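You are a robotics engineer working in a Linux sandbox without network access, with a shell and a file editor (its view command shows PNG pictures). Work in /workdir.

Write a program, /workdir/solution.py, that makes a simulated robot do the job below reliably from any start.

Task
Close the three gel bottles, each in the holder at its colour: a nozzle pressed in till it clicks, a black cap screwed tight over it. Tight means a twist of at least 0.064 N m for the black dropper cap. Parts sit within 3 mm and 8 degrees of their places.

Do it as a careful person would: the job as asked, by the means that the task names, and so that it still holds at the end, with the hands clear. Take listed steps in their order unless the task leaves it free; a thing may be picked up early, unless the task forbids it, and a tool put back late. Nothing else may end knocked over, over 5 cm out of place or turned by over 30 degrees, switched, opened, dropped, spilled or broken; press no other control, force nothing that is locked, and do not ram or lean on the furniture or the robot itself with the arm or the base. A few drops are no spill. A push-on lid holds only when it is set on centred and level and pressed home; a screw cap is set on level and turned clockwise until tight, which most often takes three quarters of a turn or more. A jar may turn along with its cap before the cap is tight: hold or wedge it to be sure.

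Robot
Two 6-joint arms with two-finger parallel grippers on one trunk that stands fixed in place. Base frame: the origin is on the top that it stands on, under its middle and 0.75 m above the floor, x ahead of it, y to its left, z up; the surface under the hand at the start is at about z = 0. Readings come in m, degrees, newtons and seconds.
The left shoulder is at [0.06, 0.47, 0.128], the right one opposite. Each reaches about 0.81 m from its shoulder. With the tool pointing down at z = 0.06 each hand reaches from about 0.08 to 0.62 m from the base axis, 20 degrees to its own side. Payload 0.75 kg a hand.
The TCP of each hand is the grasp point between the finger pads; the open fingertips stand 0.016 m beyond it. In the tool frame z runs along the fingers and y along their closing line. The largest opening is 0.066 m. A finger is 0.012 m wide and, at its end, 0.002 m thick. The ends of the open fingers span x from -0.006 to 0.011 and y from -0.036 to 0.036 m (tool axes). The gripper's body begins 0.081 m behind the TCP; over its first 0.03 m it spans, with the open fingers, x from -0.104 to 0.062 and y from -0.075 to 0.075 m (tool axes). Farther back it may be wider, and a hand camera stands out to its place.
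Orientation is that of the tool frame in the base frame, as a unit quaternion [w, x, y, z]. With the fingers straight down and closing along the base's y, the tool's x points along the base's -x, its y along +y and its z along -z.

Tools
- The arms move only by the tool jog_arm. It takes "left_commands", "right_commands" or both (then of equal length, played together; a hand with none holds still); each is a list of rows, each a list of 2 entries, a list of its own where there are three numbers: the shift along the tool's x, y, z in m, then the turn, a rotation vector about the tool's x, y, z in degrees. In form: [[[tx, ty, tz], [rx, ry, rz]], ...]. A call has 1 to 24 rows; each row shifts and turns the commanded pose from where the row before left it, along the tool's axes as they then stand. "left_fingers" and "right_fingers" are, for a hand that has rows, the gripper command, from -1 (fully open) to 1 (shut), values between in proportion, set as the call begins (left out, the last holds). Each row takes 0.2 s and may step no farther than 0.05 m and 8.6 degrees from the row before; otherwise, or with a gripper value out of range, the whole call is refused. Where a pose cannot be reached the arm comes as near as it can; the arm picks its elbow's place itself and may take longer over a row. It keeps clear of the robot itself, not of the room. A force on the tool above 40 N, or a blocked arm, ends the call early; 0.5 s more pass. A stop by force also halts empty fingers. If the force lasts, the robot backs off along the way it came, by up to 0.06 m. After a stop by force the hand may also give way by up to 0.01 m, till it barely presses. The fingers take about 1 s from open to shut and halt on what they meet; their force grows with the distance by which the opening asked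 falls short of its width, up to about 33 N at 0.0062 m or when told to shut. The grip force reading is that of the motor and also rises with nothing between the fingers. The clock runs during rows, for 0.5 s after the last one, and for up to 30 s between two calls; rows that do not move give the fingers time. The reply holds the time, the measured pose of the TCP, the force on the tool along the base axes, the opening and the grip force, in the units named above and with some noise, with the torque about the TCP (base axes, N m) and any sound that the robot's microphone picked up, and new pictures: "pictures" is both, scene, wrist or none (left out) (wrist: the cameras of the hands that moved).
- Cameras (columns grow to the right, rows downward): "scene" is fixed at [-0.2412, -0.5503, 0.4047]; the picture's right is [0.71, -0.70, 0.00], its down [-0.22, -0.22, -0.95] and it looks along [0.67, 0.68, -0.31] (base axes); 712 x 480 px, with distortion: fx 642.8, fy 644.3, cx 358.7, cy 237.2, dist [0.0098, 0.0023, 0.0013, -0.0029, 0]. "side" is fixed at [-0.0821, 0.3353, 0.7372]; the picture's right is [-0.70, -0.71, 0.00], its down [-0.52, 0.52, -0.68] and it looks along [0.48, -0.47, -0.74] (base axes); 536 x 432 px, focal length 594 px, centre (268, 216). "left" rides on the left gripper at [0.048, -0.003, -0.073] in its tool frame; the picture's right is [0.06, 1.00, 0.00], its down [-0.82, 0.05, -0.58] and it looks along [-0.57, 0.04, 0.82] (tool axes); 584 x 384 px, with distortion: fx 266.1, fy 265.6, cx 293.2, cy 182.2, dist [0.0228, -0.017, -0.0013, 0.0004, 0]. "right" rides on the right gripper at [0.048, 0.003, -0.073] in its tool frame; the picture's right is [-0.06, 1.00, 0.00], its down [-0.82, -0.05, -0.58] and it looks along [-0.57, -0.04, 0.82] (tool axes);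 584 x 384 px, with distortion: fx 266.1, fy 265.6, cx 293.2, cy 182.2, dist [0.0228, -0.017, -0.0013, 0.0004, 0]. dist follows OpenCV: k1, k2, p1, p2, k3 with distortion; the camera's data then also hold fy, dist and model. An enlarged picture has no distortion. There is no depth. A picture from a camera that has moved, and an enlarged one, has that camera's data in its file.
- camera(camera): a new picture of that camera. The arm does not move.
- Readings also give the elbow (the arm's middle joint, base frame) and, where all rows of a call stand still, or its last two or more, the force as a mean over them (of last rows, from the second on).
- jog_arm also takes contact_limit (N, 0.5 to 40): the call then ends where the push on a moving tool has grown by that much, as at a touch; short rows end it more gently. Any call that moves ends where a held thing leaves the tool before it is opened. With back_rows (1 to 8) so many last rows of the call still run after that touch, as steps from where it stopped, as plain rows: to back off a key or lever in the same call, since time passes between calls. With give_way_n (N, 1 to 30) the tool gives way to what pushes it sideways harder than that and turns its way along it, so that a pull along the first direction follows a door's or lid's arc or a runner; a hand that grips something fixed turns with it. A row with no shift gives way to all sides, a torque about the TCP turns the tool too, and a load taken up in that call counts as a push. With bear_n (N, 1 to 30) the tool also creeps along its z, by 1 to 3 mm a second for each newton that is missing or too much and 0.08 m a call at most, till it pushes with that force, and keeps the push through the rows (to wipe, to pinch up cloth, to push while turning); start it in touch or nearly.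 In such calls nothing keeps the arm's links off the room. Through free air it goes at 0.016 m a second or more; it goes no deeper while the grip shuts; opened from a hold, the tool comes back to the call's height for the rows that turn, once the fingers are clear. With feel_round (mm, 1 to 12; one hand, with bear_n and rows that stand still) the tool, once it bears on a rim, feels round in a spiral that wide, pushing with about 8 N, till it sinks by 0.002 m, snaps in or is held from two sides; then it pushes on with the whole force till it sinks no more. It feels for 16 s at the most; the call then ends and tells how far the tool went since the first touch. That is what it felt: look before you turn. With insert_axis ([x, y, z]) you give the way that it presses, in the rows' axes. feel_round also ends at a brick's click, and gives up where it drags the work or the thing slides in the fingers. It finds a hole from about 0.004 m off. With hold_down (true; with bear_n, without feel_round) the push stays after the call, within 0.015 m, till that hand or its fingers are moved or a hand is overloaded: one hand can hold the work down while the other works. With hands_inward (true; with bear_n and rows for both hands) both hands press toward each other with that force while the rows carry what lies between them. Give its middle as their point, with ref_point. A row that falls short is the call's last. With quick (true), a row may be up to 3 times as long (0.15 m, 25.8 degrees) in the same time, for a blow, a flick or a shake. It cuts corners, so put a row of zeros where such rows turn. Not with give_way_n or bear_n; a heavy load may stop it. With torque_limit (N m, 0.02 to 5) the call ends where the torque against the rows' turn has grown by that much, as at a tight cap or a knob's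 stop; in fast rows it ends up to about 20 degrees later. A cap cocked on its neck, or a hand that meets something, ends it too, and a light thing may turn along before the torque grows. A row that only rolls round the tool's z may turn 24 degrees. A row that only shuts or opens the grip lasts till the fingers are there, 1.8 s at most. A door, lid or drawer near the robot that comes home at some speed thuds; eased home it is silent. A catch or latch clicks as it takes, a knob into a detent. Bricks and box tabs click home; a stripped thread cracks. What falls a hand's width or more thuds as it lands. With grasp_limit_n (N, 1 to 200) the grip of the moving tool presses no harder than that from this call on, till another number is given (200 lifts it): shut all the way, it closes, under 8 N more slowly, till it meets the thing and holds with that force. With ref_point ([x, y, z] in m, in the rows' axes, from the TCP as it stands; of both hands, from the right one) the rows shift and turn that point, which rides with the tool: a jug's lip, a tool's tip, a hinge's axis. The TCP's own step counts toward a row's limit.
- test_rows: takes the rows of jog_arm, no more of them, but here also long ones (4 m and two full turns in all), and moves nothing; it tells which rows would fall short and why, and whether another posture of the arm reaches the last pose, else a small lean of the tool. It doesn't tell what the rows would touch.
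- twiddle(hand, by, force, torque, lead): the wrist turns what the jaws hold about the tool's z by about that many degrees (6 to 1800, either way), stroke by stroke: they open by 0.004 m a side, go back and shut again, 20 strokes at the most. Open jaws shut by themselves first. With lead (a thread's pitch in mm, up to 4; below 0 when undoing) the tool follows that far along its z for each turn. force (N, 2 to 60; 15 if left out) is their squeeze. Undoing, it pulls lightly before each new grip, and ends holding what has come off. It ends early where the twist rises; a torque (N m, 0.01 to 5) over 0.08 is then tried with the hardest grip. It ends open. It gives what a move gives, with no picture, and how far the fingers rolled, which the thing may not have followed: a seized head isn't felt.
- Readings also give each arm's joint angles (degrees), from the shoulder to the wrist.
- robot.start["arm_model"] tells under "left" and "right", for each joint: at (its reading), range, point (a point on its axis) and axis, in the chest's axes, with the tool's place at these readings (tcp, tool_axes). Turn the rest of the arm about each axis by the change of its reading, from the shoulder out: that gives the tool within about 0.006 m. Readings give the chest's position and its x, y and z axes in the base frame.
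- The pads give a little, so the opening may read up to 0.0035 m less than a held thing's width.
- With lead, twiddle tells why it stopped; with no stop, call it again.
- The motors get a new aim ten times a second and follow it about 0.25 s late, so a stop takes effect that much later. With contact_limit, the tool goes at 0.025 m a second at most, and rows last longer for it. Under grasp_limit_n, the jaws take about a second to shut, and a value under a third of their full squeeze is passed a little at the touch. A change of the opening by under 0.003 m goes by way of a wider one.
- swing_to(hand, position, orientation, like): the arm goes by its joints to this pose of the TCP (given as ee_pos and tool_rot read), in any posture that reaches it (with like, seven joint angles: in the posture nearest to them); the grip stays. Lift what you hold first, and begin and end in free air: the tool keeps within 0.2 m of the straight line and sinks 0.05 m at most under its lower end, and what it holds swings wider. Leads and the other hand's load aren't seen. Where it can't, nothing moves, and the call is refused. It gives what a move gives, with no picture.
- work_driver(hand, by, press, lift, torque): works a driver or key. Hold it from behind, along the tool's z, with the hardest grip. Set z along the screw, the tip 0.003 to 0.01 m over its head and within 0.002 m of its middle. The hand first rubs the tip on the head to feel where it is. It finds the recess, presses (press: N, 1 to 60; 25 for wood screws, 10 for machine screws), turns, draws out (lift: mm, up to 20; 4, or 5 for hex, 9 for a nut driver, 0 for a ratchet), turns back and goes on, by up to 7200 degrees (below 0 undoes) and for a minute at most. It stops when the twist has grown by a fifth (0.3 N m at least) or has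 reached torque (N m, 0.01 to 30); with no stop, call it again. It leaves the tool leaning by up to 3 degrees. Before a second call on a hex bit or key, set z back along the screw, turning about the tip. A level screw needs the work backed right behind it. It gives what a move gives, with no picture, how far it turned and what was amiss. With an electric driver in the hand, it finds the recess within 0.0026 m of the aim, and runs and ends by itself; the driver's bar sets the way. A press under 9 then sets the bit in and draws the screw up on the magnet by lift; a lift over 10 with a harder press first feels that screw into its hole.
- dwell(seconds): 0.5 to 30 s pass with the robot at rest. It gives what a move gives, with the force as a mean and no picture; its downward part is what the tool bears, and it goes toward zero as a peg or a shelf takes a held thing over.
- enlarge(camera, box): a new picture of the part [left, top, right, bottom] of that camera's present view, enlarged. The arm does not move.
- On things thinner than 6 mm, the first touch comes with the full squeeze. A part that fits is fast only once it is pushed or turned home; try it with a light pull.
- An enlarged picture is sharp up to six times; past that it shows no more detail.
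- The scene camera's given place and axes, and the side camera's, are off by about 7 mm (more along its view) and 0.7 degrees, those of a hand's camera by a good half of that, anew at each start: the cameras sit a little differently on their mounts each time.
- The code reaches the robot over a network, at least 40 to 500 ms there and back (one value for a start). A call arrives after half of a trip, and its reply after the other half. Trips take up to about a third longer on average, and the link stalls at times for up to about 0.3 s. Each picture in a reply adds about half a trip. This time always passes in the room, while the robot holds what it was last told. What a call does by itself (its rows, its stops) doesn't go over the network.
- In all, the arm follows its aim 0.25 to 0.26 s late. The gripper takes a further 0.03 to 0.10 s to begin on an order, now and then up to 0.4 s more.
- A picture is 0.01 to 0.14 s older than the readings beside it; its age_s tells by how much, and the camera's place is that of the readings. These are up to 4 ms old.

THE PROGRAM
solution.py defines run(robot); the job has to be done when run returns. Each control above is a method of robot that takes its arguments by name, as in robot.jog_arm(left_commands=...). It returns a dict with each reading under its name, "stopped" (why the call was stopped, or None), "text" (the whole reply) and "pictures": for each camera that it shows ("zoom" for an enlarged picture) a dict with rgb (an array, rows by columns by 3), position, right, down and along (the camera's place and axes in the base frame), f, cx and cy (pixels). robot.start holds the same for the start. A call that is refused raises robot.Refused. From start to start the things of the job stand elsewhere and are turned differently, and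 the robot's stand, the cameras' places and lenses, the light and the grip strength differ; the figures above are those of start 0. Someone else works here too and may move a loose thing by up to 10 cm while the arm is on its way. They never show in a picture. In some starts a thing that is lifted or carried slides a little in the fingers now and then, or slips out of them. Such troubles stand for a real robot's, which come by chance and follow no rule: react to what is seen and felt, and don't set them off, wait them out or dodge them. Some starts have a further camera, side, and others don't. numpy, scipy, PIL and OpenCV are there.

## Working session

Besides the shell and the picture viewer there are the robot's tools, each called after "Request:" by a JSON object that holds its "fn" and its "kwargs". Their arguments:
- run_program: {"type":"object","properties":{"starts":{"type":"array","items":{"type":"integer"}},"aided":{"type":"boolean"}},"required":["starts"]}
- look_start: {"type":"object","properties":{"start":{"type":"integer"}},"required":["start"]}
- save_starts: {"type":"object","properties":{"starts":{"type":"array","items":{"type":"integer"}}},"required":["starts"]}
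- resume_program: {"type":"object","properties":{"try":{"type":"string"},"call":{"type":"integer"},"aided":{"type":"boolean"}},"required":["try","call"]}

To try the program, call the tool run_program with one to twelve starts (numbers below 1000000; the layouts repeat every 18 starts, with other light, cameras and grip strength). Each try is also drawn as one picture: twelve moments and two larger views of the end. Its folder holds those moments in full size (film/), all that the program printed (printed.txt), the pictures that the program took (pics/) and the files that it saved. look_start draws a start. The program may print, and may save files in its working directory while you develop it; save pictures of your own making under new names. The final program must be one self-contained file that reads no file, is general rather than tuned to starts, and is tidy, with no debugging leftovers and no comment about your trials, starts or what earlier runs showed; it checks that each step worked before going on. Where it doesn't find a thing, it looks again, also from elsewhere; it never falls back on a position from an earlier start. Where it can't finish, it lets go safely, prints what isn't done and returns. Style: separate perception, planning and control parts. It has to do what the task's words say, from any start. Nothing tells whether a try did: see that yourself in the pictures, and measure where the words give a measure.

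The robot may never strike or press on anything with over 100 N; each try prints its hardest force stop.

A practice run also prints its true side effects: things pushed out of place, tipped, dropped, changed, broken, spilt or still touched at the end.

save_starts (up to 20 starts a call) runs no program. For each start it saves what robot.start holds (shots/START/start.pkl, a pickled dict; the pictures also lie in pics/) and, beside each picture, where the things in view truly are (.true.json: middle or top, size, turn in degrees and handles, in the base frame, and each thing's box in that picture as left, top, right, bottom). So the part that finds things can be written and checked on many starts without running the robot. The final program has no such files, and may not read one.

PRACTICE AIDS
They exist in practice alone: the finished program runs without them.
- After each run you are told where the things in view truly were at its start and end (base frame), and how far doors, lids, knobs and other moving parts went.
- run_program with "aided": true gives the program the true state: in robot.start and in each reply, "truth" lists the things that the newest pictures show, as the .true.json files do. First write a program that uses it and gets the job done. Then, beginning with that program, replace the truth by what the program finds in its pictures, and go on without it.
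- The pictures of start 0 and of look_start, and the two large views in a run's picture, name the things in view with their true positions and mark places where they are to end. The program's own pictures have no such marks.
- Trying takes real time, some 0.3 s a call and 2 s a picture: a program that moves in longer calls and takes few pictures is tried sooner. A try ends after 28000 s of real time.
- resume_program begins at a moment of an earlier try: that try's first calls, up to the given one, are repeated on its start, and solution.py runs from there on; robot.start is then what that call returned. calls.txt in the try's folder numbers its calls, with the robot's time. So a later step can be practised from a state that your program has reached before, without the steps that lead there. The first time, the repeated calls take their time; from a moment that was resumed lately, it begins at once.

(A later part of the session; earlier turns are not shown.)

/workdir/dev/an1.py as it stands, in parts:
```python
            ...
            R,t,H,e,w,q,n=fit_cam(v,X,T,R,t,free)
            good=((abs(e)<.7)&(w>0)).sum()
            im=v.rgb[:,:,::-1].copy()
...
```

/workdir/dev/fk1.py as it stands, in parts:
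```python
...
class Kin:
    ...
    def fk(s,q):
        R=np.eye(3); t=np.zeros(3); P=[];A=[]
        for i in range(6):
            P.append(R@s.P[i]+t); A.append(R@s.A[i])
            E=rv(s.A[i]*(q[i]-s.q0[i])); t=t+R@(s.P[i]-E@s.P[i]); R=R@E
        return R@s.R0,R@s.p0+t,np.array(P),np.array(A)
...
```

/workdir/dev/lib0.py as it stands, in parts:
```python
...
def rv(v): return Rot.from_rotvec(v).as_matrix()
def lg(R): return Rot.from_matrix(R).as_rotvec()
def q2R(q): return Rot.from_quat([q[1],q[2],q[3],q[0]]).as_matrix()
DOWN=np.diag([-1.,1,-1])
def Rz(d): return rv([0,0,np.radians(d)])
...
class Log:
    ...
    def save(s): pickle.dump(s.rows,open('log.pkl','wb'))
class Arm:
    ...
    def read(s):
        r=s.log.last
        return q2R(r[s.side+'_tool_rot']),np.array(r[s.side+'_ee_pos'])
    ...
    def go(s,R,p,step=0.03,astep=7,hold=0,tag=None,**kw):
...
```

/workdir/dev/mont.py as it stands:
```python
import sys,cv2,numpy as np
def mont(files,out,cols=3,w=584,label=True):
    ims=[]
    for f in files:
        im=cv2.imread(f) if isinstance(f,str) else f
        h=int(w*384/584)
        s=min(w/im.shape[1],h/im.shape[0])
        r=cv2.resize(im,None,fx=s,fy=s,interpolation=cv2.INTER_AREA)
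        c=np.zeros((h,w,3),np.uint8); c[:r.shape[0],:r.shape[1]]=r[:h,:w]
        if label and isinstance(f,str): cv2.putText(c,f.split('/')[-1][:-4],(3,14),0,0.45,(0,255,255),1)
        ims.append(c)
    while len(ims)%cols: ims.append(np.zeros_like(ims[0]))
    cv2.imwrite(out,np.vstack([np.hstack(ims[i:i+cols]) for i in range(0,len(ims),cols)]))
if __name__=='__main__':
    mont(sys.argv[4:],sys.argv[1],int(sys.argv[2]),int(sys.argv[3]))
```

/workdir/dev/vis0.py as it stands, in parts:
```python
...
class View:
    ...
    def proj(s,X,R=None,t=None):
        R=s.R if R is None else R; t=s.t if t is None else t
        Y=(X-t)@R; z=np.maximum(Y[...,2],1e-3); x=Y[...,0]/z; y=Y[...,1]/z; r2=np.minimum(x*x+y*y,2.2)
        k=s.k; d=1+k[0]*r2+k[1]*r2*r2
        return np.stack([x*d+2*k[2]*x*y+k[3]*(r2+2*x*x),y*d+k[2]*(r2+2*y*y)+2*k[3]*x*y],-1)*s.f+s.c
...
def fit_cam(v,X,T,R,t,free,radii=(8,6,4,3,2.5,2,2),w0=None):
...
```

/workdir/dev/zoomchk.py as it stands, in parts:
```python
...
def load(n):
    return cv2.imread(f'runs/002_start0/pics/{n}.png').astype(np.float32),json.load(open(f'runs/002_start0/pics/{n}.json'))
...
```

View /workdir/dev/m.png

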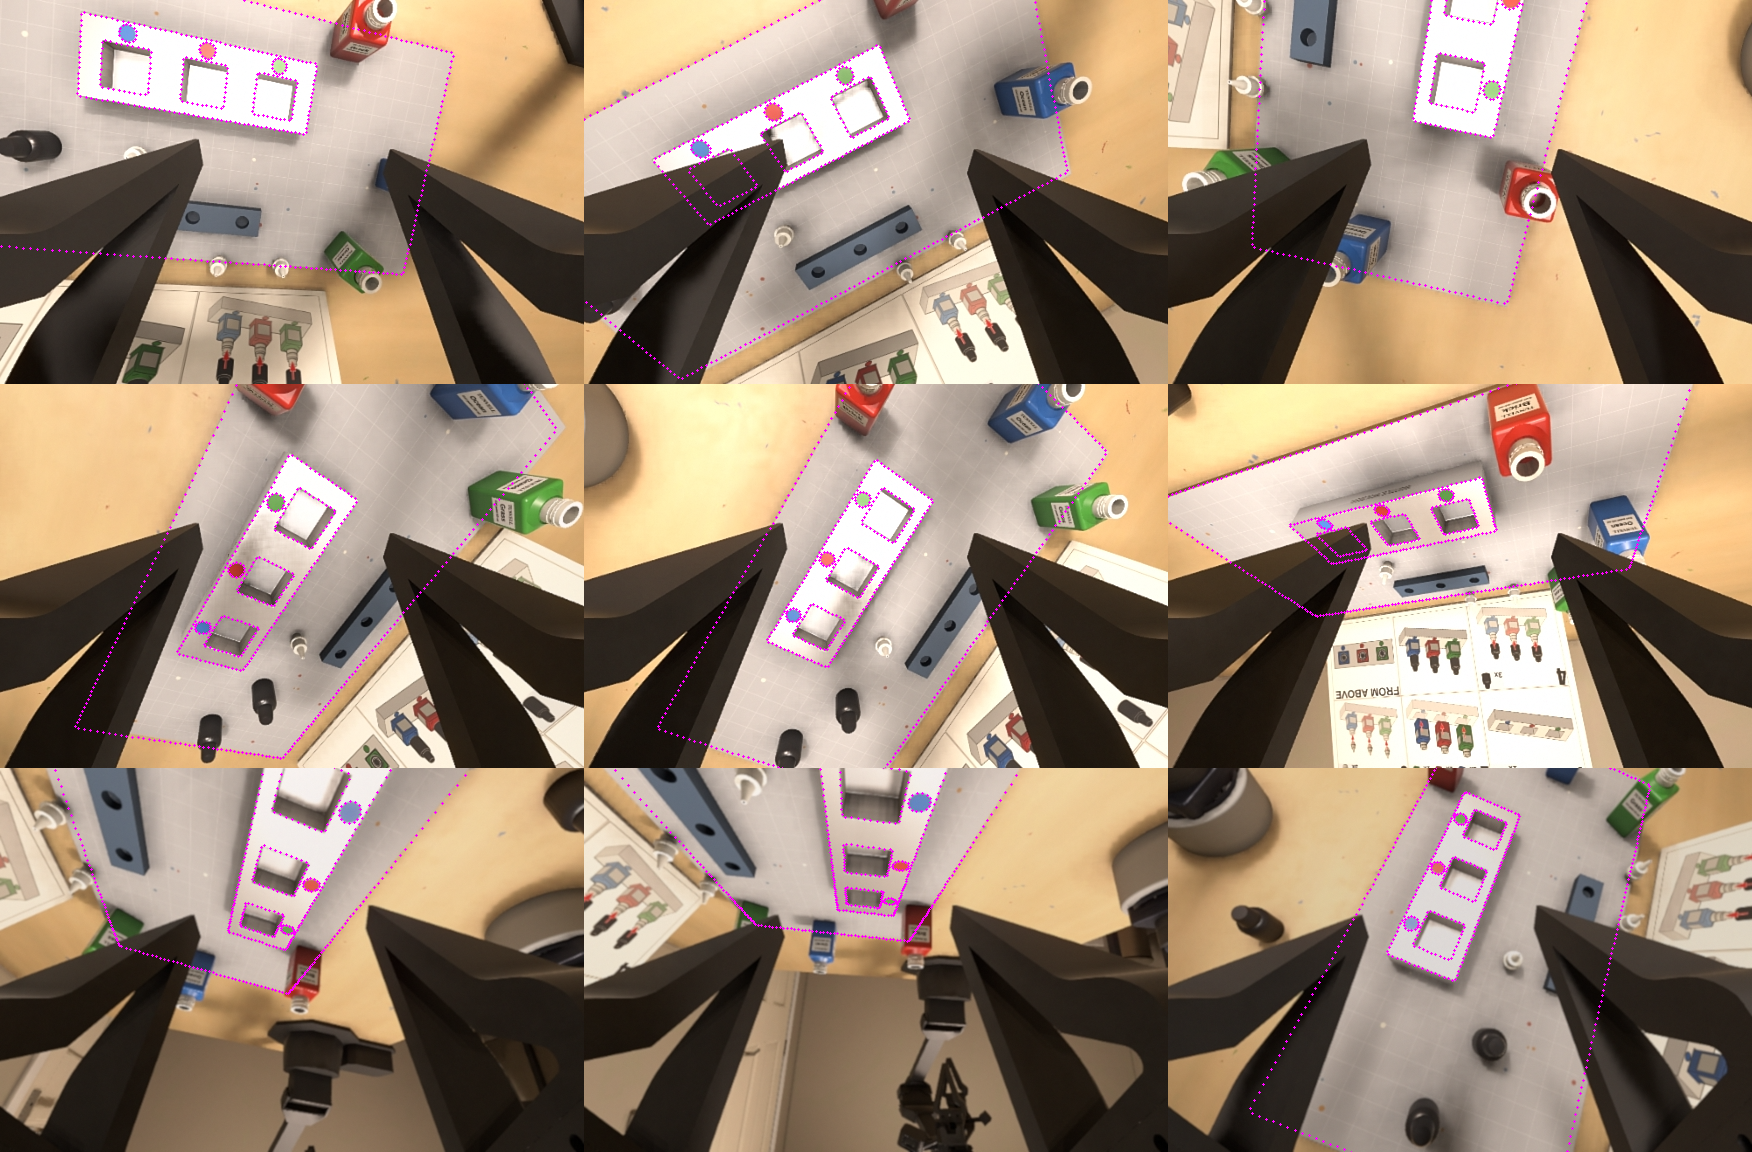

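```bash
cd /workdir; python3 - <<'E'
s=open('dev/an1.py').read()
s=s.replace("            good=((abs","            XX=np.vstack([X,Xb]);TT=np.vstack([T,Tb]); R,t,H,e,w,q,n=fit_cam(v,XX,TT,R,t,free,radii=(12,9,7,5,4,3,2.5,2,2))\n            good=((abs")
s=s.replace("H=H,","H=H,e=e,w=w,q=q,n=n,X=XX,nh=len(X),f=v.f,c=v.c,k=v.k,")
open('dev/an1.py','w').write(s)
E
python3 dev/an1.py dev/an1.pkl 004_start17 004_start0 004_start4 > dev/an1.txt
cat > dev/an2.py <<'E'
import sys; sys.path.insert(0,'/workdir/dev')
from vis0 import *
from scipy.optimize import least_squares
np.set_printoptions(precision=2,suppress=True,linewidth=170)
D=pickle.load(open(sys.argv[1],'rb'))
def grav(P,A,p,R):
    m=[(0.79,.6*P[2]+.4*P[1],1),(0.32,P[2]+.5*(P[3]-P[2]),2),(0.41,(P[3]+P[4])/2,3),(0.115,(P[4]+P[5])/2,4),(0.6,p+R@[-.025,0,-.095],5)]
    return np.array([sum(A[j]@np.cross(c-P[j],[0,0,-9.81*M]) for M,c,l in m if l>=j) for j in range(6)])
def predict(d,k,x,mode):
    q=np.radians(d['r'][d['side']+'_joint angles'])[[0,1,3,4,5,6]]; R0,p0,P,A=k.fk(q); tau=grav(P,A,p0,R0); dq=np.radians(x[:6])
    if 'g' in mode: dq=dq+np.radians(x[12:18])*tau
    if 's' in mode: dq=dq+np.radians(x[18:24])*(q-np.radians([55,15,80,0,80,0]))
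    if 'b' in mode: dq=dq+np.radians(x[24:30])*np.tanh(tau/.05)
    R1,p1,_,_=k.fk(q+dq); E=R1@R0.T
    R=E@d['Rc']; t=p1+E@(d['tc']-p0)
    t=t+R1@x[6:9]/1000; R=R@rv(np.radians(x[9:12]))
    W=Rz(x[33]); c=d['X'][:50].mean(0); return W@R,W@(t-c)+c+x[30:33]/1000
SIG=np.r_[[4]*6,[4]*3,[.6]*3,[2]*6,[2]*6,[2]*6,.4,.4,.3,.3]
for key in sorted({(d['run'],d['side']) for d in D}):
    ds=[d for d in D if (d['run'],d['side'])==key and d['good']>200]; k=Kin(ds[0]['start'],key[1])
    if len(ds)<6: continue
    def err(x,mode):
        o=[]
        for d in ds:
            R,t=predict(d,k,x,mode); Rr=q2R(d['r'][d['side']+'_tool_rot']); arm=Rr@[-.048,0,.12]
            w=lg(d['R']@R.T); o.append(np.r_[np.degrees(w),(d['t']-t+np.cross(w,arm))*1000])
        return np.array(o)
    for mode in ('','g','s','gs','gb','gsb'):
        f=lambda x:np.r_[(err(x,mode)/[.15,.15,.15,.5,.5,.5]).ravel(),x/SIG]
        x=least_squares(f,np.zeros(34),loss='soft_l1',f_scale=2).x; e=err(x,mode)
        print(key,len(ds),mode,'rms',np.sqrt((e**2).mean(0)))
        if mode in('','gs'): print('     d',x[:6],'cam',x[6:12],*(['g',x[12:18],'s',x[18:24]] if mode else []))
E
python3 dev/an2.py dev/an1.pkl | sed 's/  */ /g'
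```

```text
Still running in the background as job /tmp/bash_jobs.1000/eb07250988b0 (pid 1501).
```

```bash
cd /workdir; ps aux --sort=-%cpu | head -5 | cut -c1-150; cat /tmp/bash_jobs.1000/eb07250988b0/stdout; wc -l dev/an1.txt; env | grep -i -E "thread|omp|blas"
```

```text
USER       PID %CPU %MEM    VSZ   RSS TTY      STAT START   TIME COMMAND
agent     1641 50.0  0.1   7112  4200 ?        R    19:08   0:00 ps aux --sort=-%cpu
root         1  0.6  0.2  68428 11888 ?        S<Ll 18:37   0:11 /process_api --firecracker-init --addr 0.0.0.0:2024 --max-ws-buffer-size 32768 --bloc
96 dev/an1.txt
```

```bash
cd /workdir; kill -- -$(cat /tmp/bash_jobs.1000/eb07250988b0/pid); python3 - <<'E'
s=open('dev/an2.py').read()
s=s.replace("    for mode in ('','g'","    e0=err(np.zeros(34),'gsb'); J=np.stack([(err(np.eye(34)[i]*.01,'gsb')-e0).ravel()/.01 for i in range(34)],1); W=np.tile(1/np.array([.15,.15,.15,.5,.5,.5]),len(ds))\n    for mode in ('','g'")
s=s.replace("        x=least_squares(f,np.zeros(34),loss='soft_l1',f_scale=2).x; e=err(x,mode)","""        x=np.zeros(34); on=np.r_[[1]*12,['g' in mode]*6,['s' in mode]*6,['b' in mode]*6,[1]*4]
        for it in range(8):
            r=err(x,mode).ravel()*W; w=1/np.sqrt(1+(r/2)**2) if it>1 else np.ones(len(r)); Jw=J*on*W[:,None]
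            x=x-np.linalg.solve(Jw.T@(Jw*w[:,None])+np.diag(1/SIG**2),Jw.T@(w*r)+x/SIG**2)
        e=err(x,mode)""")
open('dev/an2.py','w').write(s)
E
timeout 200 python3 dev/an2.py dev/an1.pkl | sed 's/  */ /g'
```

```text
('004_start0', 'left') 10 rms [0.07 0.08 0.07 0.2 0.27 0.43]
 d [ 0.2 -0.55 0.3 0.21 -1.14 -1.33] cam [ 1.68 4.05 -1.94 -0.05 -0.23 -0.23]
('004_start0', 'left') 10 g rms [0.07 0.06 0.07 0.16 0.24 0.39]
('004_start0', 'left') 10 s rms [0.05 0.05 0.07 0.15 0.23 0.38]
('004_start0', 'left') 10 gs rms [0.05 0.05 0.06 0.15 0.22 0.34]
 d [ 0.18 -1.34 0.89 0.13 -0.94 -1.22] cam [ 1.43 4.02 -0.87 -0.04 -0.25 -0.24] g [ 0. 0.1 -0.15 0.71 0.11 0.58] s [ 0.29 -0.54 -0.24 0.07 -0.34 -0.09]
('004_start0', 'left') 10 gb rms [0.07 0.06 0.07 0.15 0.23 0.39]
('004_start0', 'left') 10 gsb rms [0.05 0.05 0.06 0.14 0.22 0.34]
('004_start0', 'right') 16 rms [0.08 0.1 0.08 0.41 0.29 0.6 ]
 d [-0.02 -0.4 0.5 1.27 -1.36 0.49] cam [ 4.39 -0.7 -5.57 0.06 -0.1 -0.04]
('004_start0', 'right') 16 g rms [0.1 0.08 0.08 0.43 0.36 0.39]
('004_start0', 'right') 16 s rms [0.09 0.08 0.08 0.27 0.37 0.44]
('004_start0', 'right') 16 gs rms [0.09 0.06 0.09 0.28 0.3 0.37]
 d [-0.08 -2.49 2.06 1.34 -1.3 0.66] cam [ 4.26 -0.72 -2.65 0.17 -0.13 -0.04] g [ 0. 0.25 -0.36 -0.55 0.47 1.36] s [ 0.68 -0.83 -0.08 -0.69 -0.25 0.05]
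('004_start0', 'right') 16 gb rms [0.09 0.09 0.08 0.43 0.36 0.4 ]
('004_start0', 'right') 16 gsb rms [0.08 0.07 0.09 0.27 0.29 0.37]
('004_start17', 'left') 14 rms [0.08 0.08 0.05 0.2 0.14 0.4 ]
 d [-0.44 -0.05 0.13 0.34 0.4 5.43] cam [ 2.21 -1.28 5.51 0.48 0.32 0.1 ]
('004_start17', 'left') 14 g rms [0.06 0.08 0.05 0.19 0.12 0.36]
('004_start17', 'left') 14 s rms [0.06 0.08 0.06 0.16 0.15 0.36]
('004_start17', 'left') 14 gs rms [0.05 0.07 0.06 0.16 0.13 0.35]
 d [-0.38 0.2 -1.19 0.33 0.38 5.41] cam [ 2.28 -1.19 4.91 0.52 0.31 0.09] g [ 0. -0.01 0.34 -0.43 -0.22 -0.19] s [-0.2 0.01 0.07 -0.14 0.05 0.04]
('004_start17', 'left') 14 gb rms [0.05 0.07 0.05 0.19 0.13 0.36]
('004_start17', 'left') 14 gsb rms [0.05 0.07 0.06 0.15 0.14 0.35]
('004_start17', 'right') 16 rms [0.19 0.1 0.1 0.34 0.39 0.51]
 d [-1.32 0.13 -0.35 1.99 2.3 3.27] cam [ 5.39 4.68 -4.94 0.49 -0.11 -0.04]
('004_start17', 'right') 16 g rms [0.17 0.08 0.08 0.37 0.42 0.49]
('004_start17', 'right') 16 s rms [0.17 0.1 0.08 0.19 0.33 0.45]
('004_start17', 'right') 16 gs rms [0.15 0.07 0.08 0.19 0.35 0.39]
 d [-1.28 -0.82 -0.27 2.1 2.19 3.13] cam [ 5.37 4.9 -6.36 0.46 -0.12 -0.09] g [ 0. 0.22 -0.09 0.15 0.48 0.96] s [-0.83 -1.11 -0.03 0.01 0.01 0.1 ]
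('004_start17', 'right') 16 gb rms [0.17 0.08 0.09 0.36 0.43 0.49]
('004_start17', 'right') 16 gsb rms [0.15 0.07 0.08 0.2 0.33 0.39]
('004_start4', 'left') 16 rms [0.09 0.06 0.07 0.24 0.31 0.29]
 d [-0.03 -0.04 -0.42 0.79 -0.12 -2.76] cam [-1.58 4.94 4.68 0.67 0.08 0.02]
('004_start4', 'left') 16 g rms [0.09 0.07 0.06 0.22 0.31 0.24]
('004_start4', 'left') 16 s rms [0.09 0.07 0.06 0.26 0.29 0.23]
('004_start4', 'left') 16 gs rms [0.09 0.06 0.05 0.25 0.27 0.23]
 d [-0.07 -0.14 0.54 0.8 0.03 -2.74] cam [-1.48 4.92 5.61 0.75 0.09 0.03] g [ 0. -0. -0.3 -0.46 -0.17 0.4 ] s [ 0.24 0.13 0.08 -0.43 -0.24 -0. ]
('004_start4', 'left') 16 gb rms [0.09 0.07 0.06 0.23 0.31 0.24]
('004_start4', 'left') 16 gsb rms [0.09 0.06 0.05 0.24 0.26 0.22]
('004_start4', 'right') 16 rms [0.08 0.1 0.1 0.53 0.86 0.84]
 d [ 0.21 0.81 -0.82 -2.57 2.53 2.81] cam [-0.03 0.69 3.09 -0.6 -0. 0.05]
('004_start4', 'right') 16 g rms [0.1 0.12 0.08 0.49 0.81 0.53]
('004_start4', 'right') 16 s rms [0.08 0.12 0.1 0.44 0.63 0.59]
('004_start4', 'right') 16 gs rms [0.08 0.11 0.1 0.43 0.64 0.46]
 d [ 0.33 2.77 -2.17 -2.58 2.68 2.72] cam [ 0.14 0.55 1.72 -0.66 -0.01 0.08] g [ 0. -0.24 0.21 0.36 0.51 0.25] s [-0.58 1.35 0.63 0.26 0.74 -0.01]
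('004_start4', 'right') 16 gb rms [0.1 0.12 0.08 0.48 0.83 0.53]
('004_start4', 'right') 16 gsb rms [0.08 0.11 0.1 0.42 0.64 0.46]
```

```bash
cd /workdir; cat > dev/fr1.py <<'E'
import sys; sys.path.insert(0,'/workdir/dev')
from lib0 import *
from fk1 import Kin
np.set_printoptions(precision=2,suppress=True,linewidth=170)
def jac(k,q):
    R,p,P,A=k.fk(q); return np.vstack([np.cross(A,p-P).T,A.T]),R,p
def ik(k,q,R,p):
    for i in range(8):
        J,R0,p0=jac(k,q); q=q+np.linalg.solve(J,np.r_[p-p0,lg(R@R0.T)])
    return q
for run in sys.argv[1:]:
  L=pickle.load(open(f'runs/{run}/log.pkl','rb')); side='left'; k=Kin(L[0][2],side)
  for n,kw,r in L[1:43]:
    if side+'_commands' not in kw: continue
    q=np.radians(r[side+'_joint angles'])[[0,1,3,4,5,6]]; _,R,p=kw['tag']; qc=ik(k,q,R,p); J,_,_=jac(k,q)
    tau=J.T@np.r_[r[side+'_force'],r[side+'_wrist_torque']]
    print('qc',np.degrees(qc)[:3],'e',np.degrees(qc-q),'tau',tau)
E
python3 dev/fr1.py 004_start0 | sed 's/  */ /g'
```

```text
qc [ 36.37 -23.13 108.86] e [-0.13 0.17 0.06 -0.17 0.41 -0.46] tau [ 0.02 -0.25 -2. -0.01 -1.31 0.03]
qc [ 36.37 -23.13 108.86] e [-0.13 0.17 -0.14 -0.17 0.31 -0.46] tau [ 0.15 -0.08 -2.04 0.13 -1.45 0.03]
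qc [ 36.37 -23.13 108.86] e [-0.13 0.27 -0.14 -0.17 0.31 -0.46] tau [-0.04 -0.03 -1.85 -0.06 -1.33 0.05]
qc [ 36.37 -23.13 108.86] e [-0.13 0.27 -0.14 -0.17 0.31 -0.46] tau [ 0.16 -0.02 -1.57 0.08 -1.15 0.02]
qc [ 36.09 -22.83 108.62] e [-0.01 0.57 -0.38 -0.17 0.24 -0.25] tau [ 0.04 0.25 -0.76 0. -0.84 0.02]
qc [ 35.8 -22.53 108.38] e [ 0. 0.87 -0.62 -0.17 0.18 -0.23] tau [ 0.12 0.17 0.41 0.04 0. -0. ]
qc [ 35.53 -22.22 108.14] e [ 0.03 0.98 -0.86 -0.17 0.12 -0.31] tau [-0.04 0.4 1.82 -0.06 0.74 0.04]
qc [ 35.25 -21.91 107.89] e [ 0.05 0.99 -1.01 -0.17 0.06 -0.28] tau [-0.06 0.66 2.33 -0.09 1.14 0.01]
qc [ 34.98 -21.61 107.64] e [-0.02 0.89 -1.06 -0.17 0. -0.36] tau [ 0. 0.43 1.93 -0.04 1.12 0.04]
qc [ 34.71 -21.3 107.38] e [ 0.11 1. -1.12 -0.17 0.05 -0.12] tau [0.11 0.28 2.22 0.08 1.41 0.02]
qc [ 34.98 -21.61 107.64] e [ 0.38 0.69 -0.86 -0.17 0.1 0.14] tau [ 0.12 0.54 1.74 0.02 0.64 -0.02]
qc [ 35.25 -21.91 107.89] e [ 0.45 0.39 -0.61 -0.17 0.16 0.12] tau [-0.12 0.11 -0.48 -0.17 -0.28 -0.01]
qc [ 35.53 -22.22 108.14] e [ 0.53 0.08 -0.36 -0.17 0.22 0.19] tau [ 0.08 0.15 -1.07 0.01 -0.73 0.01]
qc [ 35.8 -22.53 108.38] e [ 0.5 0.17 -0.12 -0.17 0.28 0.07] tau [-0.24 0.05 -2.13 -0.21 -1.44 0.01]
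qc [ 36.09 -22.83 108.62] e [ 0.39 -0.03 0.12 -0.17 0.34 0.05] tau [ 0.21 0.11 -2.02 0.11 -1.48 -0.06]
qc [ 36.37 -23.13 108.86] e [ 0.57 0.17 0.06 -0.17 0.31 0.24] tau [-0.09 -0.18 -1.98 -0.13 -1.33 -0.03]
qc [ 35.98 -23.36 109.04] e [ 0.18 0.14 -0.06 -0.17 0.35 -0.16] tau [ 0.15 -0.12 -2.04 0.17 -1.27 0.03]
qc [ 35.58 -23.58 109.21] e [-0.02 0.12 0.01 -0.17 0.3 -0.25] tau [ 0.09 -0.19 -2.2 0.04 -1.47 0.01]
qc [ 35.18 -23.8 109.38] e [-0.02 0.1 -0.02 -0.17 0.35 -0.35] tau [ 0.04 -0.2 -2.37 0.07 -1.45 0.03]
qc [ 34.78 -24.01 109.55] e [ 0.08 0.19 -0.15 -0.17 0.4 -0.16] tau [ 0.26 -0.06 -2.11 0.19 -1.45 -0. ]
qc [ 34.37 -24.23 109.72] e [-0.03 0.17 -0.08 -0.17 0.35 -0.37] tau [ 0.08 0.01 -2.05 0.04 -1.52 0.03]
qc [ 33.96 -24.44 109.88] e [ 0.16 0.26 -0.12 -0.17 0.4 -0.18] tau [ 0.28 -0.1 -2.25 0.25 -1.51 0.04]
qc [ 34.37 -24.23 109.72] e [ 0.57 0.47 -0.28 -0.17 0.25 0.23] tau [-0.06 -0.09 -1.16 -0.09 -0.92 0.01]
qc [ 34.78 -24.01 109.55] e [ 0.48 0.69 -0.45 -0.17 0.2 0.14] tau [-0.13 -0.07 0.3 -0.15 0.03 -0.01]
qc [ 35.18 -23.8 109.38] e [ 0.48 0.9 -0.62 -0.17 0.15 0.25] tau [ 0.1 0.02 1.06 -0. 0.5 -0.04]
qc [ 35.58 -23.58 109.21] e [ 0.58 1.02 -0.79 -0.17 0.1 0.25] tau [-0.09 0.3 1.64 -0.08 0.68 0.01]
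qc [ 35.98 -23.36 109.04] e [ 0.58 0.94 -0.96 -0.17 0.05 0.14] tau [-0.1 0.23 1.96 -0.14 1.14 -0.03]
qc [ 36.37 -23.13 108.86] e [ 0.57 0.97 -0.84 -0.17 0.01 0.24] tau [0.17 0.37 2.16 0.07 1.14 0.01]
qc [ 36.37 -23.11 108.46] e [ 0.47 0.89 -1.14 -0.17 0.38 0.14] tau [-0.29 0.38 2.23 -0.23 0.91 0. ]
qc [ 36.37 -23.07 108.05] e [ 0.47 0.93 -0.95 -0.17 0.46 0.14] tau [0.2 0.36 2.06 0.16 0.63 0.02]
qc [ 36.37 -23.04 107.64] e [ 0.37 0.96 -1.06 -0.17 0.44 0.04] tau [-0.17 0.41 1.9 -0.17 0.54 -0. ]
qc [ 36.37 -23. 107.23] e [ 0.37 1. -1.07 -0.17 0.41 0.04] tau [-0.09 0.49 2.21 -0.13 0.64 -0.04]
qc [ 36.37 -22.96 106.81] e [ 0.37 1.04 -1.09 -0.17 0.49 0.04] tau [-0.3 0.14 1.73 -0.3 0.64 0.01]
qc [ 36.37 -22.92 106.39] e [ 0.37 1.08 -1.11 -0.17 0.46 0.04] tau [ 0.12 0.33 2.35 0.04 0.87 -0.02]
qc [ 36.37 -22.96 106.81] e [ 0.37 1.04 -0.69 -0.17 0.09 0.04] tau [ 0.08 0.06 1.1 -0.02 0.54 -0.04]
qc [ 36.37 -23. 107.23] e [ 0.27 1. -0.27 -0.17 -0.09 -0.06] tau [-0.09 -0.56 -1.01 -0.11 0.13 0.01]
qc [ 36.37 -23.04 107.64] e [ 0.27 0.86 0.14 -0.17 -0.16 -0.06] tau [-0.16 -0.34 -0.79 -0.13 0.08 -0.01]
qc [ 36.37 -23.07 108.05] e [ 0.27 0.83 0.15 -0.17 -0.14 -0.06] tau [-0.09 -0.84 -1.21 -0.06 0.21 0.03]
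qc [ 36.37 -23.11 108.46] e [ 0.27 0.79 -0.04 -0.17 -0.12 -0.06] tau [ 0.15 -0.32 -1.57 0.12 -0.4 0.02]
qc [ 36.37 -23.13 108.86] e [ 0.27 0.77 -0.04 -0.17 0.01 -0.06] tau [ 0.06 -0.55 -1.41 0.04 -0.15 -0.01]
qc [ 57.59 44103.88 -88758.89] e [ 7.59 44060.18 -88786.59 44213.66 -20521.37 50200.66] tau [ 0.72 1.13 2.45 -0.06 2.47 -0.01]
```

```bash
cd /workdir; cat > dev/an3.py <<'E'
exec(open('dev/an2.py').read().split("SIG=")[0])
SIG=np.r_[[4]*6,[4]*3,[.6]*3,[.5]*6,[.5]*6,[2]*6,.4,.4,.3,.3]
import copy
for key in sorted({(d['run'],d['side']) for d in D}):
  ds0=[d for d in D if (d['run'],d['side'])==key and d['good']>200]; k=Kin(ds0[0]['start'],key[1])
  rd=lambda d:(q2R(d['r'][d['side']+'_tool_rot']),np.array(d['r'][d['side']+'_ee_pos']))
  m=np.array([rd(d)[0].T@(d['tc']-rd(d)[1]) for d in ds0]); print(key,m.mean(0)*1000,m.std(0)*1000)
  if key==('004_start4','right'):
    for d,mm in zip(ds0,m): print('   ',rd(d)[0]@(mm-m.mean(0))*1000,(mm-m.mean(0))*1000,d['r']['right_force'],d['r']['right_joint angles'])
  for base in ('given','tcp'):
    ds=copy.deepcopy(ds0)
    if base=='tcp':
        for d in ds: d['tc']=rd(d)[1]+rd(d)[0]@m.mean(0)
    def err(x,mode):
        o=[]
        for d in ds:
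            R,t=predict(d,k,x,mode); Rr=q2R(d['r'][d['side']+'_tool_rot']); arm=Rr@[-.048,0,.12]
            w=lg(d['R']@R.T); o.append(np.r_[np.degrees(w),(d['t']-t+np.cross(w,arm))*1000])
        return np.array(o)
    e0=err(np.zeros(34),'gsb'); J=np.stack([(err(np.eye(34)[i]*.01,'gsb')-e0).ravel()/.01 for i in range(34)],1); W=np.tile(1/np.array([.15,.15,.15,.5,.5,.5]),len(ds))
    for mode in ('','g'):
        x=np.zeros(34); on=np.r_[[1]*12,['g' in mode]*6,['s' in mode]*6,['b' in mode]*6,[1]*4]
        for it in range(8):
            r=err(x,mode).ravel()*W; w=1/np.sqrt(1+(r/2)**2) if it>1 else np.ones(len(r)); Jw=J*on*W[:,None]
            x=x-np.linalg.solve(Jw.T@(Jw*w[:,None])+np.diag(1/SIG**2),Jw.T@(w*r)+x/SIG**2)
        e=err(x,mode); print('  ',base,mode,'rms',np.sqrt((e**2).mean(0)),x[:9],x[12:18] if mode else '')
E
timeout 200 python3 dev/an3.py dev/an1.pkl | sed 's/  */ /g'
```

```text
('004_start0', 'left') [ 47.85 -2.89 -73.39] [0.2 0.25 0.14]
 given rms [0.07 0.08 0.07 0.2 0.27 0.43] [ 0.2 -0.55 0.3 0.21 -1.14 -1.33 1.68 4.05 -1.94] 
 given g rms [0.07 0.07 0.07 0.17 0.24 0.39] [ 0.2 -0.79 0.48 0.13 -1.1 -1.38 1.5 3.97 -1.4 ] [ 0. 0.02 -0.04 0.49 0.15 0. ]
 tcp rms [0.07 0.09 0.07 0.19 0.31 0.39] [ 0.23 -0.55 0.24 0.19 -1.09 -1.33 1.56 4.23 -1.66] 
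 tcp g rms [0.07 0.07 0.07 0.17 0.27 0.33] [ 0.23 -0.82 0.36 0.12 -1.04 -1.38 1.37 4.16 -1.03] [ 0. 0.02 -0.02 0.5 0.23 0.01]
('004_start0', 'right') [ 47.32 2.64 -72.82] [0.33 0.45 0.2 ]
 given rms [0.08 0.1 0.08 0.41 0.29 0.6 ] [-0.02 -0.4 0.5 1.27 -1.36 0.49 4.39 -0.7 -5.57] 
 given g rms [0.1 0.08 0.09 0.44 0.36 0.4 ] [-0.08 -1.05 0.57 1.35 -1.36 0.6 4.08 -0.6 -4.42] [0. 0.06 0.04 0.55 0.29 0.24]
 tcp rms [0.08 0.1 0.08 0.38 0.25 0.55] [-0.05 -0.32 0.42 1.27 -1.37 0.49 4.76 -0.53 -5.81] 
 tcp g rms [0.1 0.08 0.08 0.39 0.3 0.4 ] [-0.1 -0.88 0.37 1.35 -1.35 0.58 4.47 -0.46 -4.8 ] [0. 0.05 0.07 0.54 0.21 0.24]
('004_start17', 'left') [ 47.86 -2.66 -73.39] [0.16 0.18 0.1 ]
 given rms [0.08 0.08 0.05 0.2 0.14 0.4 ] [-0.44 -0.05 0.13 0.34 0.4 5.43 2.21 -1.28 5.51] 
 given g rms [0.06 0.08 0.05 0.19 0.12 0.36] [-0.41 0.15 -0.97 0.33 0.43 5.48 2.17 -1.2 5.33] [ 0. -0.01 0.28 -0.21 -0.04 0.07]
 tcp rms [0.08 0.08 0.05 0.22 0.16 0.4 ] [-0.44 -0.07 0.12 0.34 0.43 5.42 2.12 -1.41 5.67] 
 tcp g rms [0.06 0.08 0.05 0.21 0.14 0.36] [-0.42 0.12 -0.85 0.33 0.46 5.46 2.07 -1.32 5.5 ] [ 0. -0.01 0.25 -0.18 -0.03 0.07]
('004_start17', 'right') [ 47.86 2.26 -73.01] [0.82 0.42 0.25]
 given rms [0.19 0.1 0.1 0.34 0.39 0.51] [-1.32 0.13 -0.35 1.99 2.3 3.27 5.39 4.68 -4.94] 
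 given g rms [0.18 0.08 0.1 0.37 0.41 0.49] [-1.32 0.18 -0.89 2.01 2.31 3.26 5.31 4.62 -4.83] [ 0. -0. 0.14 0.11 0.12 0.41]
 tcp rms [0.19 0.1 0.1 0.33 0.38 0.5 ] [-1.46 0.05 -0.23 1.99 2.27 3.31 5.16 5.36 -4.51] 
 tcp g rms [0.17 0.08 0.1 0.36 0.4 0.48] [-1.46 0.15 -0.68 2.02 2.29 3.29 5.1 5.31 -4.46] [ 0. -0.01 0.11 0.15 0.09 0.39]
('004_start4', 'left') [ 47.97 -2.8 -73.51] [0.28 0.17 0.15]
 given rms [0.09 0.06 0.07 0.24 0.31 0.29] [-0.03 -0.04 -0.42 0.79 -0.12 -2.76 -1.58 4.94 4.68] 
 given g rms [0.09 0.07 0.07 0.23 0.31 0.25] [-0.04 -0.12 0.42 0.79 -0.1 -2.76 -1.6 4.9 4.92] [ 0. 0. -0.24 0.23 0.24 -0. ]
 tcp rms [0.09 0.06 0.07 0.28 0.29 0.32] [-0.03 -0.1 -0.4 0.79 -0.08 -2.77 -1.76 4.8 5.01] 
 tcp g rms [0.09 0.07 0.07 0.27 0.3 0.27] [-0.05 -0.21 0.42 0.79 -0.06 -2.77 -1.78 4.75 5.28] [ 0. 0.01 -0.23 0.2 0.24 0.01]
('004_start4', 'right') [ 47.46 2.25 -72.77] [0.64 0.58 0.18]
 [ 0.32 -0.42 0.02] [ 0.36 -0.39 -0.03] [-1.6, -3.6, -0.5] [63.8, 50.6, 0.0, 13.8, 4.6, 119.9, -14.6]
 [ 0.24 -0.47 -0.1 ] [ 0.42 -0.33 0.09] [-1.1, -1.7, 1.0] [63.8, 51.0, 0.0, 12.9, 4.6, 120.3, -14.1]
 [ 0.41 -0.63 -0.43] [ 0.79 -0.24 0.27] [4.6, 8.7, 0.7] [68.3, 9.8, 0.0, 94.5, -3.8, 53.7, -27.8]
 [ 0.45 -0.13 -0.05] [-0.13 -0.45 0.03] [-6.0, -11.4, -5.1] [65.7, 41.5, 0.0, 26.5, 2.6, 114.5, 8.8]
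 [ 0.2 -0.69 -0.12] [ 0.6 -0.39 -0.15] [2.9, 8.5, 0.1] [69.0, 2.7, 0.0, 105.5, -5.1, 43.3, -1.2]
 [ 0.28 -0.6 -0.59] [ 0.83 -0.24 0.2 ] [2.4, 6.9, -1.0] [67.8, -2.4, 0.0, 118.3, -4.4, 25.9, -13.3]
 [0.73 0.14 0.09] [-0.72 0.2 0.01] [-4.2, -7.3, -2.6] [63.3, 7.3, 0.0, 95.1, 9.8, 54.3, 62.5]
 [ 0.69 -0.07 0.12] [-0.7 -0.02 0.07] [2.9, 6.8, 0.1] [72.9, -3.9, 0.0, 116.7, -13.6, 30.4, 84.8]
 [ 1.66 -0.35 0.18] [-0.5 1.62 -0.22] [4.8, 6.2, 0.2] [55.1, -8.1, 0.0, 123.2, 46.4, 28.3, 99.2]
 [ 0.02 -0.02 -0.18] [ 0.06 -0.04 0.16] [-2.3, -6.4, -2.7] [69.2, 7.8, 0.0, 88.3, -2.6, 65.7, 19.8]
 [ 0.66 -0.51 -0.36] [ 0.53 -0.7 0.23] [3.0, 7.3, -1.0] [65.2, 6.5, 0.0, 98.2, 3.0, 51.5, -18.1]
 [ 0.56 -0.84 -0.43] [1.1 0. 0.06] [-3.3, -6.0, -1.6] [60.2, 7.9, 0.0, 96.5, 12.1, 52.5, -65.4]
 [ 1.35 -0.1 0.06] [-0.68 1.12 -0.33] [4.2, 4.8, -2.4] [45.3, 7.4, 0.0, 111.5, 58.2, 47.7, 64.7]
 [0.88 0.1 0.33] [-0.86 0.27 -0.28] [-2.3, -4.1, -2.7] [59.2, 7.3, 0.0, 93.3, 16.8, 59.0, 55.6]
 [ 0.66 -0.1 0.07] [-0.42 -0.48 -0.2 ] [-5.7, -10.7, -4.7] [59.1, 31.0, 0.0, 52.7, 12.9, 95.1, 18.8]
 [0.62 0.23 0.03] [-0.65 0.08 0.09] [4.0, 5.8, 0.2] [55.0, 2.9, 0.0, 109.0, 32.3, 42.5, 23.9]
 given rms [0.08 0.1 0.1 0.53 0.86 0.84] [ 0.21 0.81 -0.82 -2.57 2.53 2.81 -0.03 0.69 3.09] 
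 given g rms [0.1 0.11 0.09 0.5 0.81 0.53] [ 0.2 1.46 0.26 -2.58 2.52 2.7 0.21 0.64 2.68] [ 0. -0.08 -0.36 -0.22 0.03 0.14]
 tcp rms [0.07 0.1 0.1 0.57 0.88 0.85] [ 0.11 0.8 -0.77 -2.57 2.49 2.82 0.21 1.31 3.02] 
 tcp g rms [0.1 0.11 0.09 0.52 0.83 0.52] [ 0.1 1.46 0.43 -2.57 2.48 2.73 0.46 1.26 2.65] [ 0. -0.08 -0.39 -0.19 0.06 0.13]
```

```bash
cd /workdir; cat > dev/an4.py <<'E'
exec(open('dev/an2.py').read().split("def predict")[0])
def predict(d,k,x):
    q=np.radians(d['r'][d['side']+'_joint angles'])[[0,1,3,4,5,6]]; R0,p0,P,A=k.fk(q); tau=grav(P,A,p0,R0); dq=np.radians(x[:6])+np.radians(x[12:18])*tau+np.radians(x[18:24])*(q-np.radians([55,15,80,0,80,0]))
    dq=dq+np.radians(x[39:45])*np.tanh(tau/.05)
    R1,p1,P,A=k.fk(q+dq); E=R1@R0.T
    p1=p1+x[24]/1000*(P[2]-P[1])/.306+x[25]/1000*(P[4]-P[2])/.3+x[26]/1000*A[5]+x[27]/1000*A[1]+x[28]/1000*A[4]+x[29]/1000*np.cross(A[3],A[2])
    R=E@d['Rc']; t=p1+E@(d['tc']-p0)
    t=t+R1@x[6:9]/1000; R=R@rv(np.radians(x[9:12]))
    W=rv(np.radians(x[36:39])); R=W@R; t=W@(t-P[0])+P[0]
    W=Rz(x[33]); c=d['X'][:50].mean(0); return W@R,W@(t-c)+c+x[30:33]/1000
base=np.r_[[4]*6,[4]*3,[.6]*3,[1e-4]*18,.4,.4,.3,.3,[1e-4]*11]
modes={'none':{},'base':{30:4,31:4,32:4},'tilt':{36:1,37:1},'grav':{i:.5 for i in range(12,18)},'scale':{i:1 for i in range(18,24)},'links':{i:3 for i in range(24,30)},'back':{i:1 for i in range(39,45)}}
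modes['base+grav']={**modes['base'],**modes['grav']}
for key in sorted({(d['run'],d['side']) for d in D}):
    ds=[d for d in D if (d['run'],d['side'])==key and d['good']>200]; k=Kin(ds[0]['start'],key[1])
    def err(x):
        o=[]
        for d in ds:
            R,t=predict(d,k,x); Rr=q2R(d['r'][d['side']+'_tool_rot']); arm=Rr@[-.048,0,.12]
            w=lg(d['R']@R.T); o.append(np.r_[np.degrees(w),(d['t']-t+np.cross(w,arm))*1000])
        return np.array(o)
    N=45; e0=err(np.zeros(N)); J=np.stack([(err(np.eye(N)[i]*.01)-e0).ravel()/.01 for i in range(N)],1); W=np.tile(1/np.array([.1,.1,.1,.3,.3,.3]),len(ds))
    print(key)
    for mode,m in modes.items():
        x=np.zeros(N); SIG=base.copy()
        for i,s in m.items(): SIG[i]=s
        for it in range(7):
            r=err(x).ravel()*W; w=1/np.sqrt(1+(r/2)**2) if it>1 else np.ones(len(r)); Jw=J*W[:,None]
            x=x-np.linalg.solve(Jw.T@(Jw*w[:,None])+np.diag(1/SIG**2),Jw.T@(w*r)+x/SIG**2)
        e=err(x); print('  ',mode,round(((e.ravel()*W)**2).mean(),2),np.sqrt((e**2).mean(0))[3:],x[list(m)], x[:9] if mode=='base' else '')
E
timeout 300 python3 dev/an4.py dev/an1.pkl | sed 's/  */ /g'
```

```text
('004_start0', 'left')
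 none 0.73 [0.17 0.25 0.4 ] [] 
 base 0.64 [0.13 0.24 0.38] [-0.8 1.27 1.02] [ 0.18 -0.39 0.22 0.22 -1.23 -1.27 1.6 3.97 -1.94]
 tilt 0.6 [0.16 0.25 0.34] [-0.01 0.28] 
 grav 0.64 [0.15 0.23 0.39] [ 0. 0.01 -0.07 0.56 0.2 0.01] 
 scale 0.57 [0.15 0.23 0.38] [ 0.25 -0.1 -0.24 -0.29 -0.32 -0.05] 
 links 0.58 [0.15 0.24 0.34] [-1.08 -0.66 1.2 -0.3 1.17 -0.08] 
 back 0.66 [0.14 0.21 0.41] [ 0. -0.03 0.02 0.11 0.02 0.01] 
 base+grav 0.55 [0.13 0.24 0.37] [-0.8 1.46 1.81 0. -0.01 0.03 0.37 0.17 0.02] 
('004_start0', 'right')
 none 1.23 [0.37 0.25 0.51] [] 
 base 0.93 [0.3 0.23 0.4 ] [-5.56 -0.63 2.2 ] [-0.51 -0.1 0.36 1.26 -1.57 0.53 4.31 -0.83 -4.84]
 tilt 1.13 [0.29 0.25 0.52] [ 0.02 -0.32] 
 grav 1.1 [0.39 0.3 0.4 ] [0. 0.05 0.07 0.54 0.26 0.45] 
 scale 1.03 [0.27 0.34 0.43] [ 0.46 0.04 -0.23 -0.38 -0.3 0.07] 
 links 0.9 [0.29 0.21 0.4 ] [-1.35 -1.9 -2.46 0.5 0.49 0.89] 
 back 1.14 [0.38 0.25 0.51] [ 0. -0.02 0.02 0.03 0.04 0.14] 
 base+grav 0.81 [0.3 0.24 0.4 ] [-5.58 -0.82 2.78 0. 0.01 0.16 0.33 0.22 0.35] 
('004_start17', 'left')
 none 0.62 [0.19 0.13 0.39] [] 
 base 0.59 [0.18 0.13 0.37] [ 0.56 -0.9 -0.27] [-0.42 -0.13 0.19 0.34 0.42 5.39 2.25 -1.3 5.54]
 tilt 0.61 [0.19 0.13 0.38] [0.11 0. ] 
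 grav 0.53 [0.19 0.11 0.36] [ 0. -0.01 0.33 -0.21 -0.07 0.13] 
 scale 0.55 [0.17 0.14 0.37] [-0.21 -0.09 0.05 0.05 0.07 0.04] 
 links 0.58 [0.19 0.12 0.36] [ 0.66 0.65 -2.26 0.58 -0.26 -0.2 ] 
 back 0.61 [0.18 0.13 0.4 ] [ 0. -0. 0.01 0. 0.02 0.04] 
 base+grav 0.52 [0.18 0.12 0.36] [ 0.59 -0.42 -0.11 0. -0. 0.3 -0.14 -0.08 0.12] 
('004_start17', 'right')
 none 1.82 [0.31 0.36 0.5 ] [] 
 base 1.71 [0.26 0.32 0.5 ] [ 6.84 -1.05 1.86] [-0.63 0.01 -0.06 1.99 2.17 3.26 5.34 4.78 -3.75]
 tilt 1.69 [0.26 0.34 0.51] [-0.41 0.41] 
 grav 1.68 [0.3 0.38 0.49] [0. 0.01 0.08 0.16 0.19 0.66] 
 scale 1.41 [0.19 0.32 0.45] [-0.84 -0.46 -0.31 0.06 -0.18 0.12] 
 links 1.76 [0.21 0.32 0.56] [ 1.99 0.47 -1.03 -0.9 -0.71 0.72] 
 back 1.73 [0.31 0.37 0.5 ] [ 0. 0. -0.02 -0.12 0.03 0.15] 
 base+grav 1.57 [0.24 0.37 0.48] [ 7.28 -0.88 1.77 0. 0.02 0.04 0.38 0.29 0.54] 
('004_start4', 'left')
 none 0.69 [0.24 0.29 0.27] [] 
 base 0.67 [0.24 0.27 0.27] [ 0.1 1.25 -0.22] [ 0.07 0.03 -0.53 0.78 -0.09 -2.7 -1.57 5.01 4.52]
 tilt 0.52 [0.15 0.28 0.23] [-0.25 0.13] 
 grav 0.63 [0.22 0.29 0.24] [ 0. -0. -0.28 0.23 0.29 0.01] 
 scale 0.63 [0.25 0.28 0.23] [ 0.21 0.15 0.08 -0.19 -0.12 0.01] 
 links 0.54 [0.19 0.25 0.22] [-1.01 -0.72 -1.22 0.35 0.99 0.39] 
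 back 0.66 [0.25 0.29 0.26] [ 0. -0. -0.03 0.03 0.02 0.01] 
 base+grav 0.59 [0.23 0.25 0.24] [-0.06 1.56 0.15 0. -0.02 -0.23 0.05 0.24 -0. ] 
('004_start4', 'right')
 none 3.53 [0.56 0.89 0.77] [] 
 base 3.85 [0.64 1.04 0.66] [1.92 2.04 0.83] [ 0.3 0.59 -0.42 -2.55 2.37 2.78 0.11 0.67 3.29]
 tilt 3.37 [0.55 0.91 0.7 ] [-0.82 0.29] 
 grav 2.7 [0.49 0.81 0.53] [ 0. -0.08 -0.4 -0.27 0.08 0.25] 
 scale 2.29 [0.44 0.66 0.57] [-0.08 0.57 0.83 0.12 0.64 0.03] 
 links 2.87 [0.52 0.88 0.59] [ 0.66 1.31 1.57 0.4 -0.23 2.21] 
 back 3.51 [0.56 0.89 0.77] [ 0. 0.04 -0.04 0. 0.05 0.06] 
 base+grav 2.61 [0.51 0.8 0.54] [ 1.18 0.61 1.69 0. -0.07 -0.4 -0.12 0.14 0.14] 
```

```bash
cd /workdir; cat > solution.py <<'E'
import sys; sys.path.insert(0,'/workdir/dev')
from vis0 import *
def run(robot):
    log=Log(robot)
    A={s:Arm(log,s) for s in ('left','right')}
    A['left'].go(DOWN,[0.25,0.35,0.25])
    a=A['right']; v=View(robot.start['pictures']['scene'])
    def zoom(X,h,cam='scene',vv=v):
        p=vv.proj(np.array(X)); w=h*1.48
        return log('enlarge',camera=cam,box=[int(p[0]-w),int(p[1]-h),int(p[0]+w),int(p[1]+h)])
    d=np.degrees(np.arctan2(-0.17-v.t[1],0.25-v.t[0]))
    for yaw,f in ((d,-1),(d-90,-1),(d,0.5),(d,1)):
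        a.go(Rz(yaw)@DOWN,[0.25,-0.17,0.2],hold=6,right_fingers=f)
        zoom([0.25,-0.17,0.27],110)
        zoom([0.25,-0.17,0.215],40)
        log('camera',camera='right')
        log('enlarge',camera='right',box=[170,100,400,250])
    for t in robot.start['truth']:
        if t['tilt']==0 and any(k in t['name'] for k in('nozzle','cap','green')): zoom(t['centre'],45)
    log.save()
E
```

```text
(no output)
```

Request:
{"fn": "run_program", "kwargs": {"starts": [6], "aided": true}}

```text
start 6: the program ran to its end; ended at 23 s after 28 calls; force stops 0; side effects: none; picture: runs/005_start6/film.png
truly, at the start (base frame, m): bottle holder middle [0.259, -0.025, 0.022], turned -89.0 degrees; green gel bottle middle [0.394, 0.14, 0.047], turned -98.0 degrees; red gel bottle middle [0.117, 0.072, 0.017], turned -156.0 degrees; blue gel bottle middle [0.307, 0.161, 0.047], turned -11.0 degrees; dropper nozzle middle [0.359, 0.073, 0.025], turned -88.0 degrees; dropper nozzle middle [0.418, -0.029, 0.025], turned 151.0 degrees; dropper nozzle middle [0.342, -0.077, 0.025], turned -123.0 degrees; black dropper cap middle [0.189, -0.124, 0.031], turned -121.0 degrees; black dropper cap middle [0.312, -0.229, 0.031], turned -89.0 degrees; black dropper cap middle [0.361, -0.143, 0.031], turned -99.0 degrees; grey project board middle [0.308, -0.024, 0.011], turned -89.0 degrees; leaflet middle [0.564, -0.044, 0.133], turned -92.0 degrees
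truly, at the end (base frame, m): bottle holder middle [0.259, -0.025, 0.022], turned -89.0 degrees; green gel bottle middle [0.394, 0.14, 0.047], turned -98.0 degrees; red gel bottle middle [0.117, 0.072, 0.017], turned -156.0 degrees; blue gel bottle middle [0.307, 0.161, 0.047], turned -11.0 degrees; dropper nozzle middle [0.359, 0.073, 0.025], turned -88.0 degrees; dropper nozzle middle [0.418, -0.029, 0.025], turned 151.0 degrees; dropper nozzle middle [0.342, -0.077, 0.025], turned -123.0 degrees; black dropper cap middle [0.189, -0.124, 0.031], turned -121.0 degrees; black dropper cap middle [0.312, -0.229, 0.031], turned -89.0 degrees; black dropper cap middle [0.361, -0.143, 0.031], turned -99.0 degrees; grey project board middle [0.308, -0.024, 0.011], turned -89.0 degrees; leaflet middle [0.564, -0.044, 0.133], turned -92.0 degrees
```

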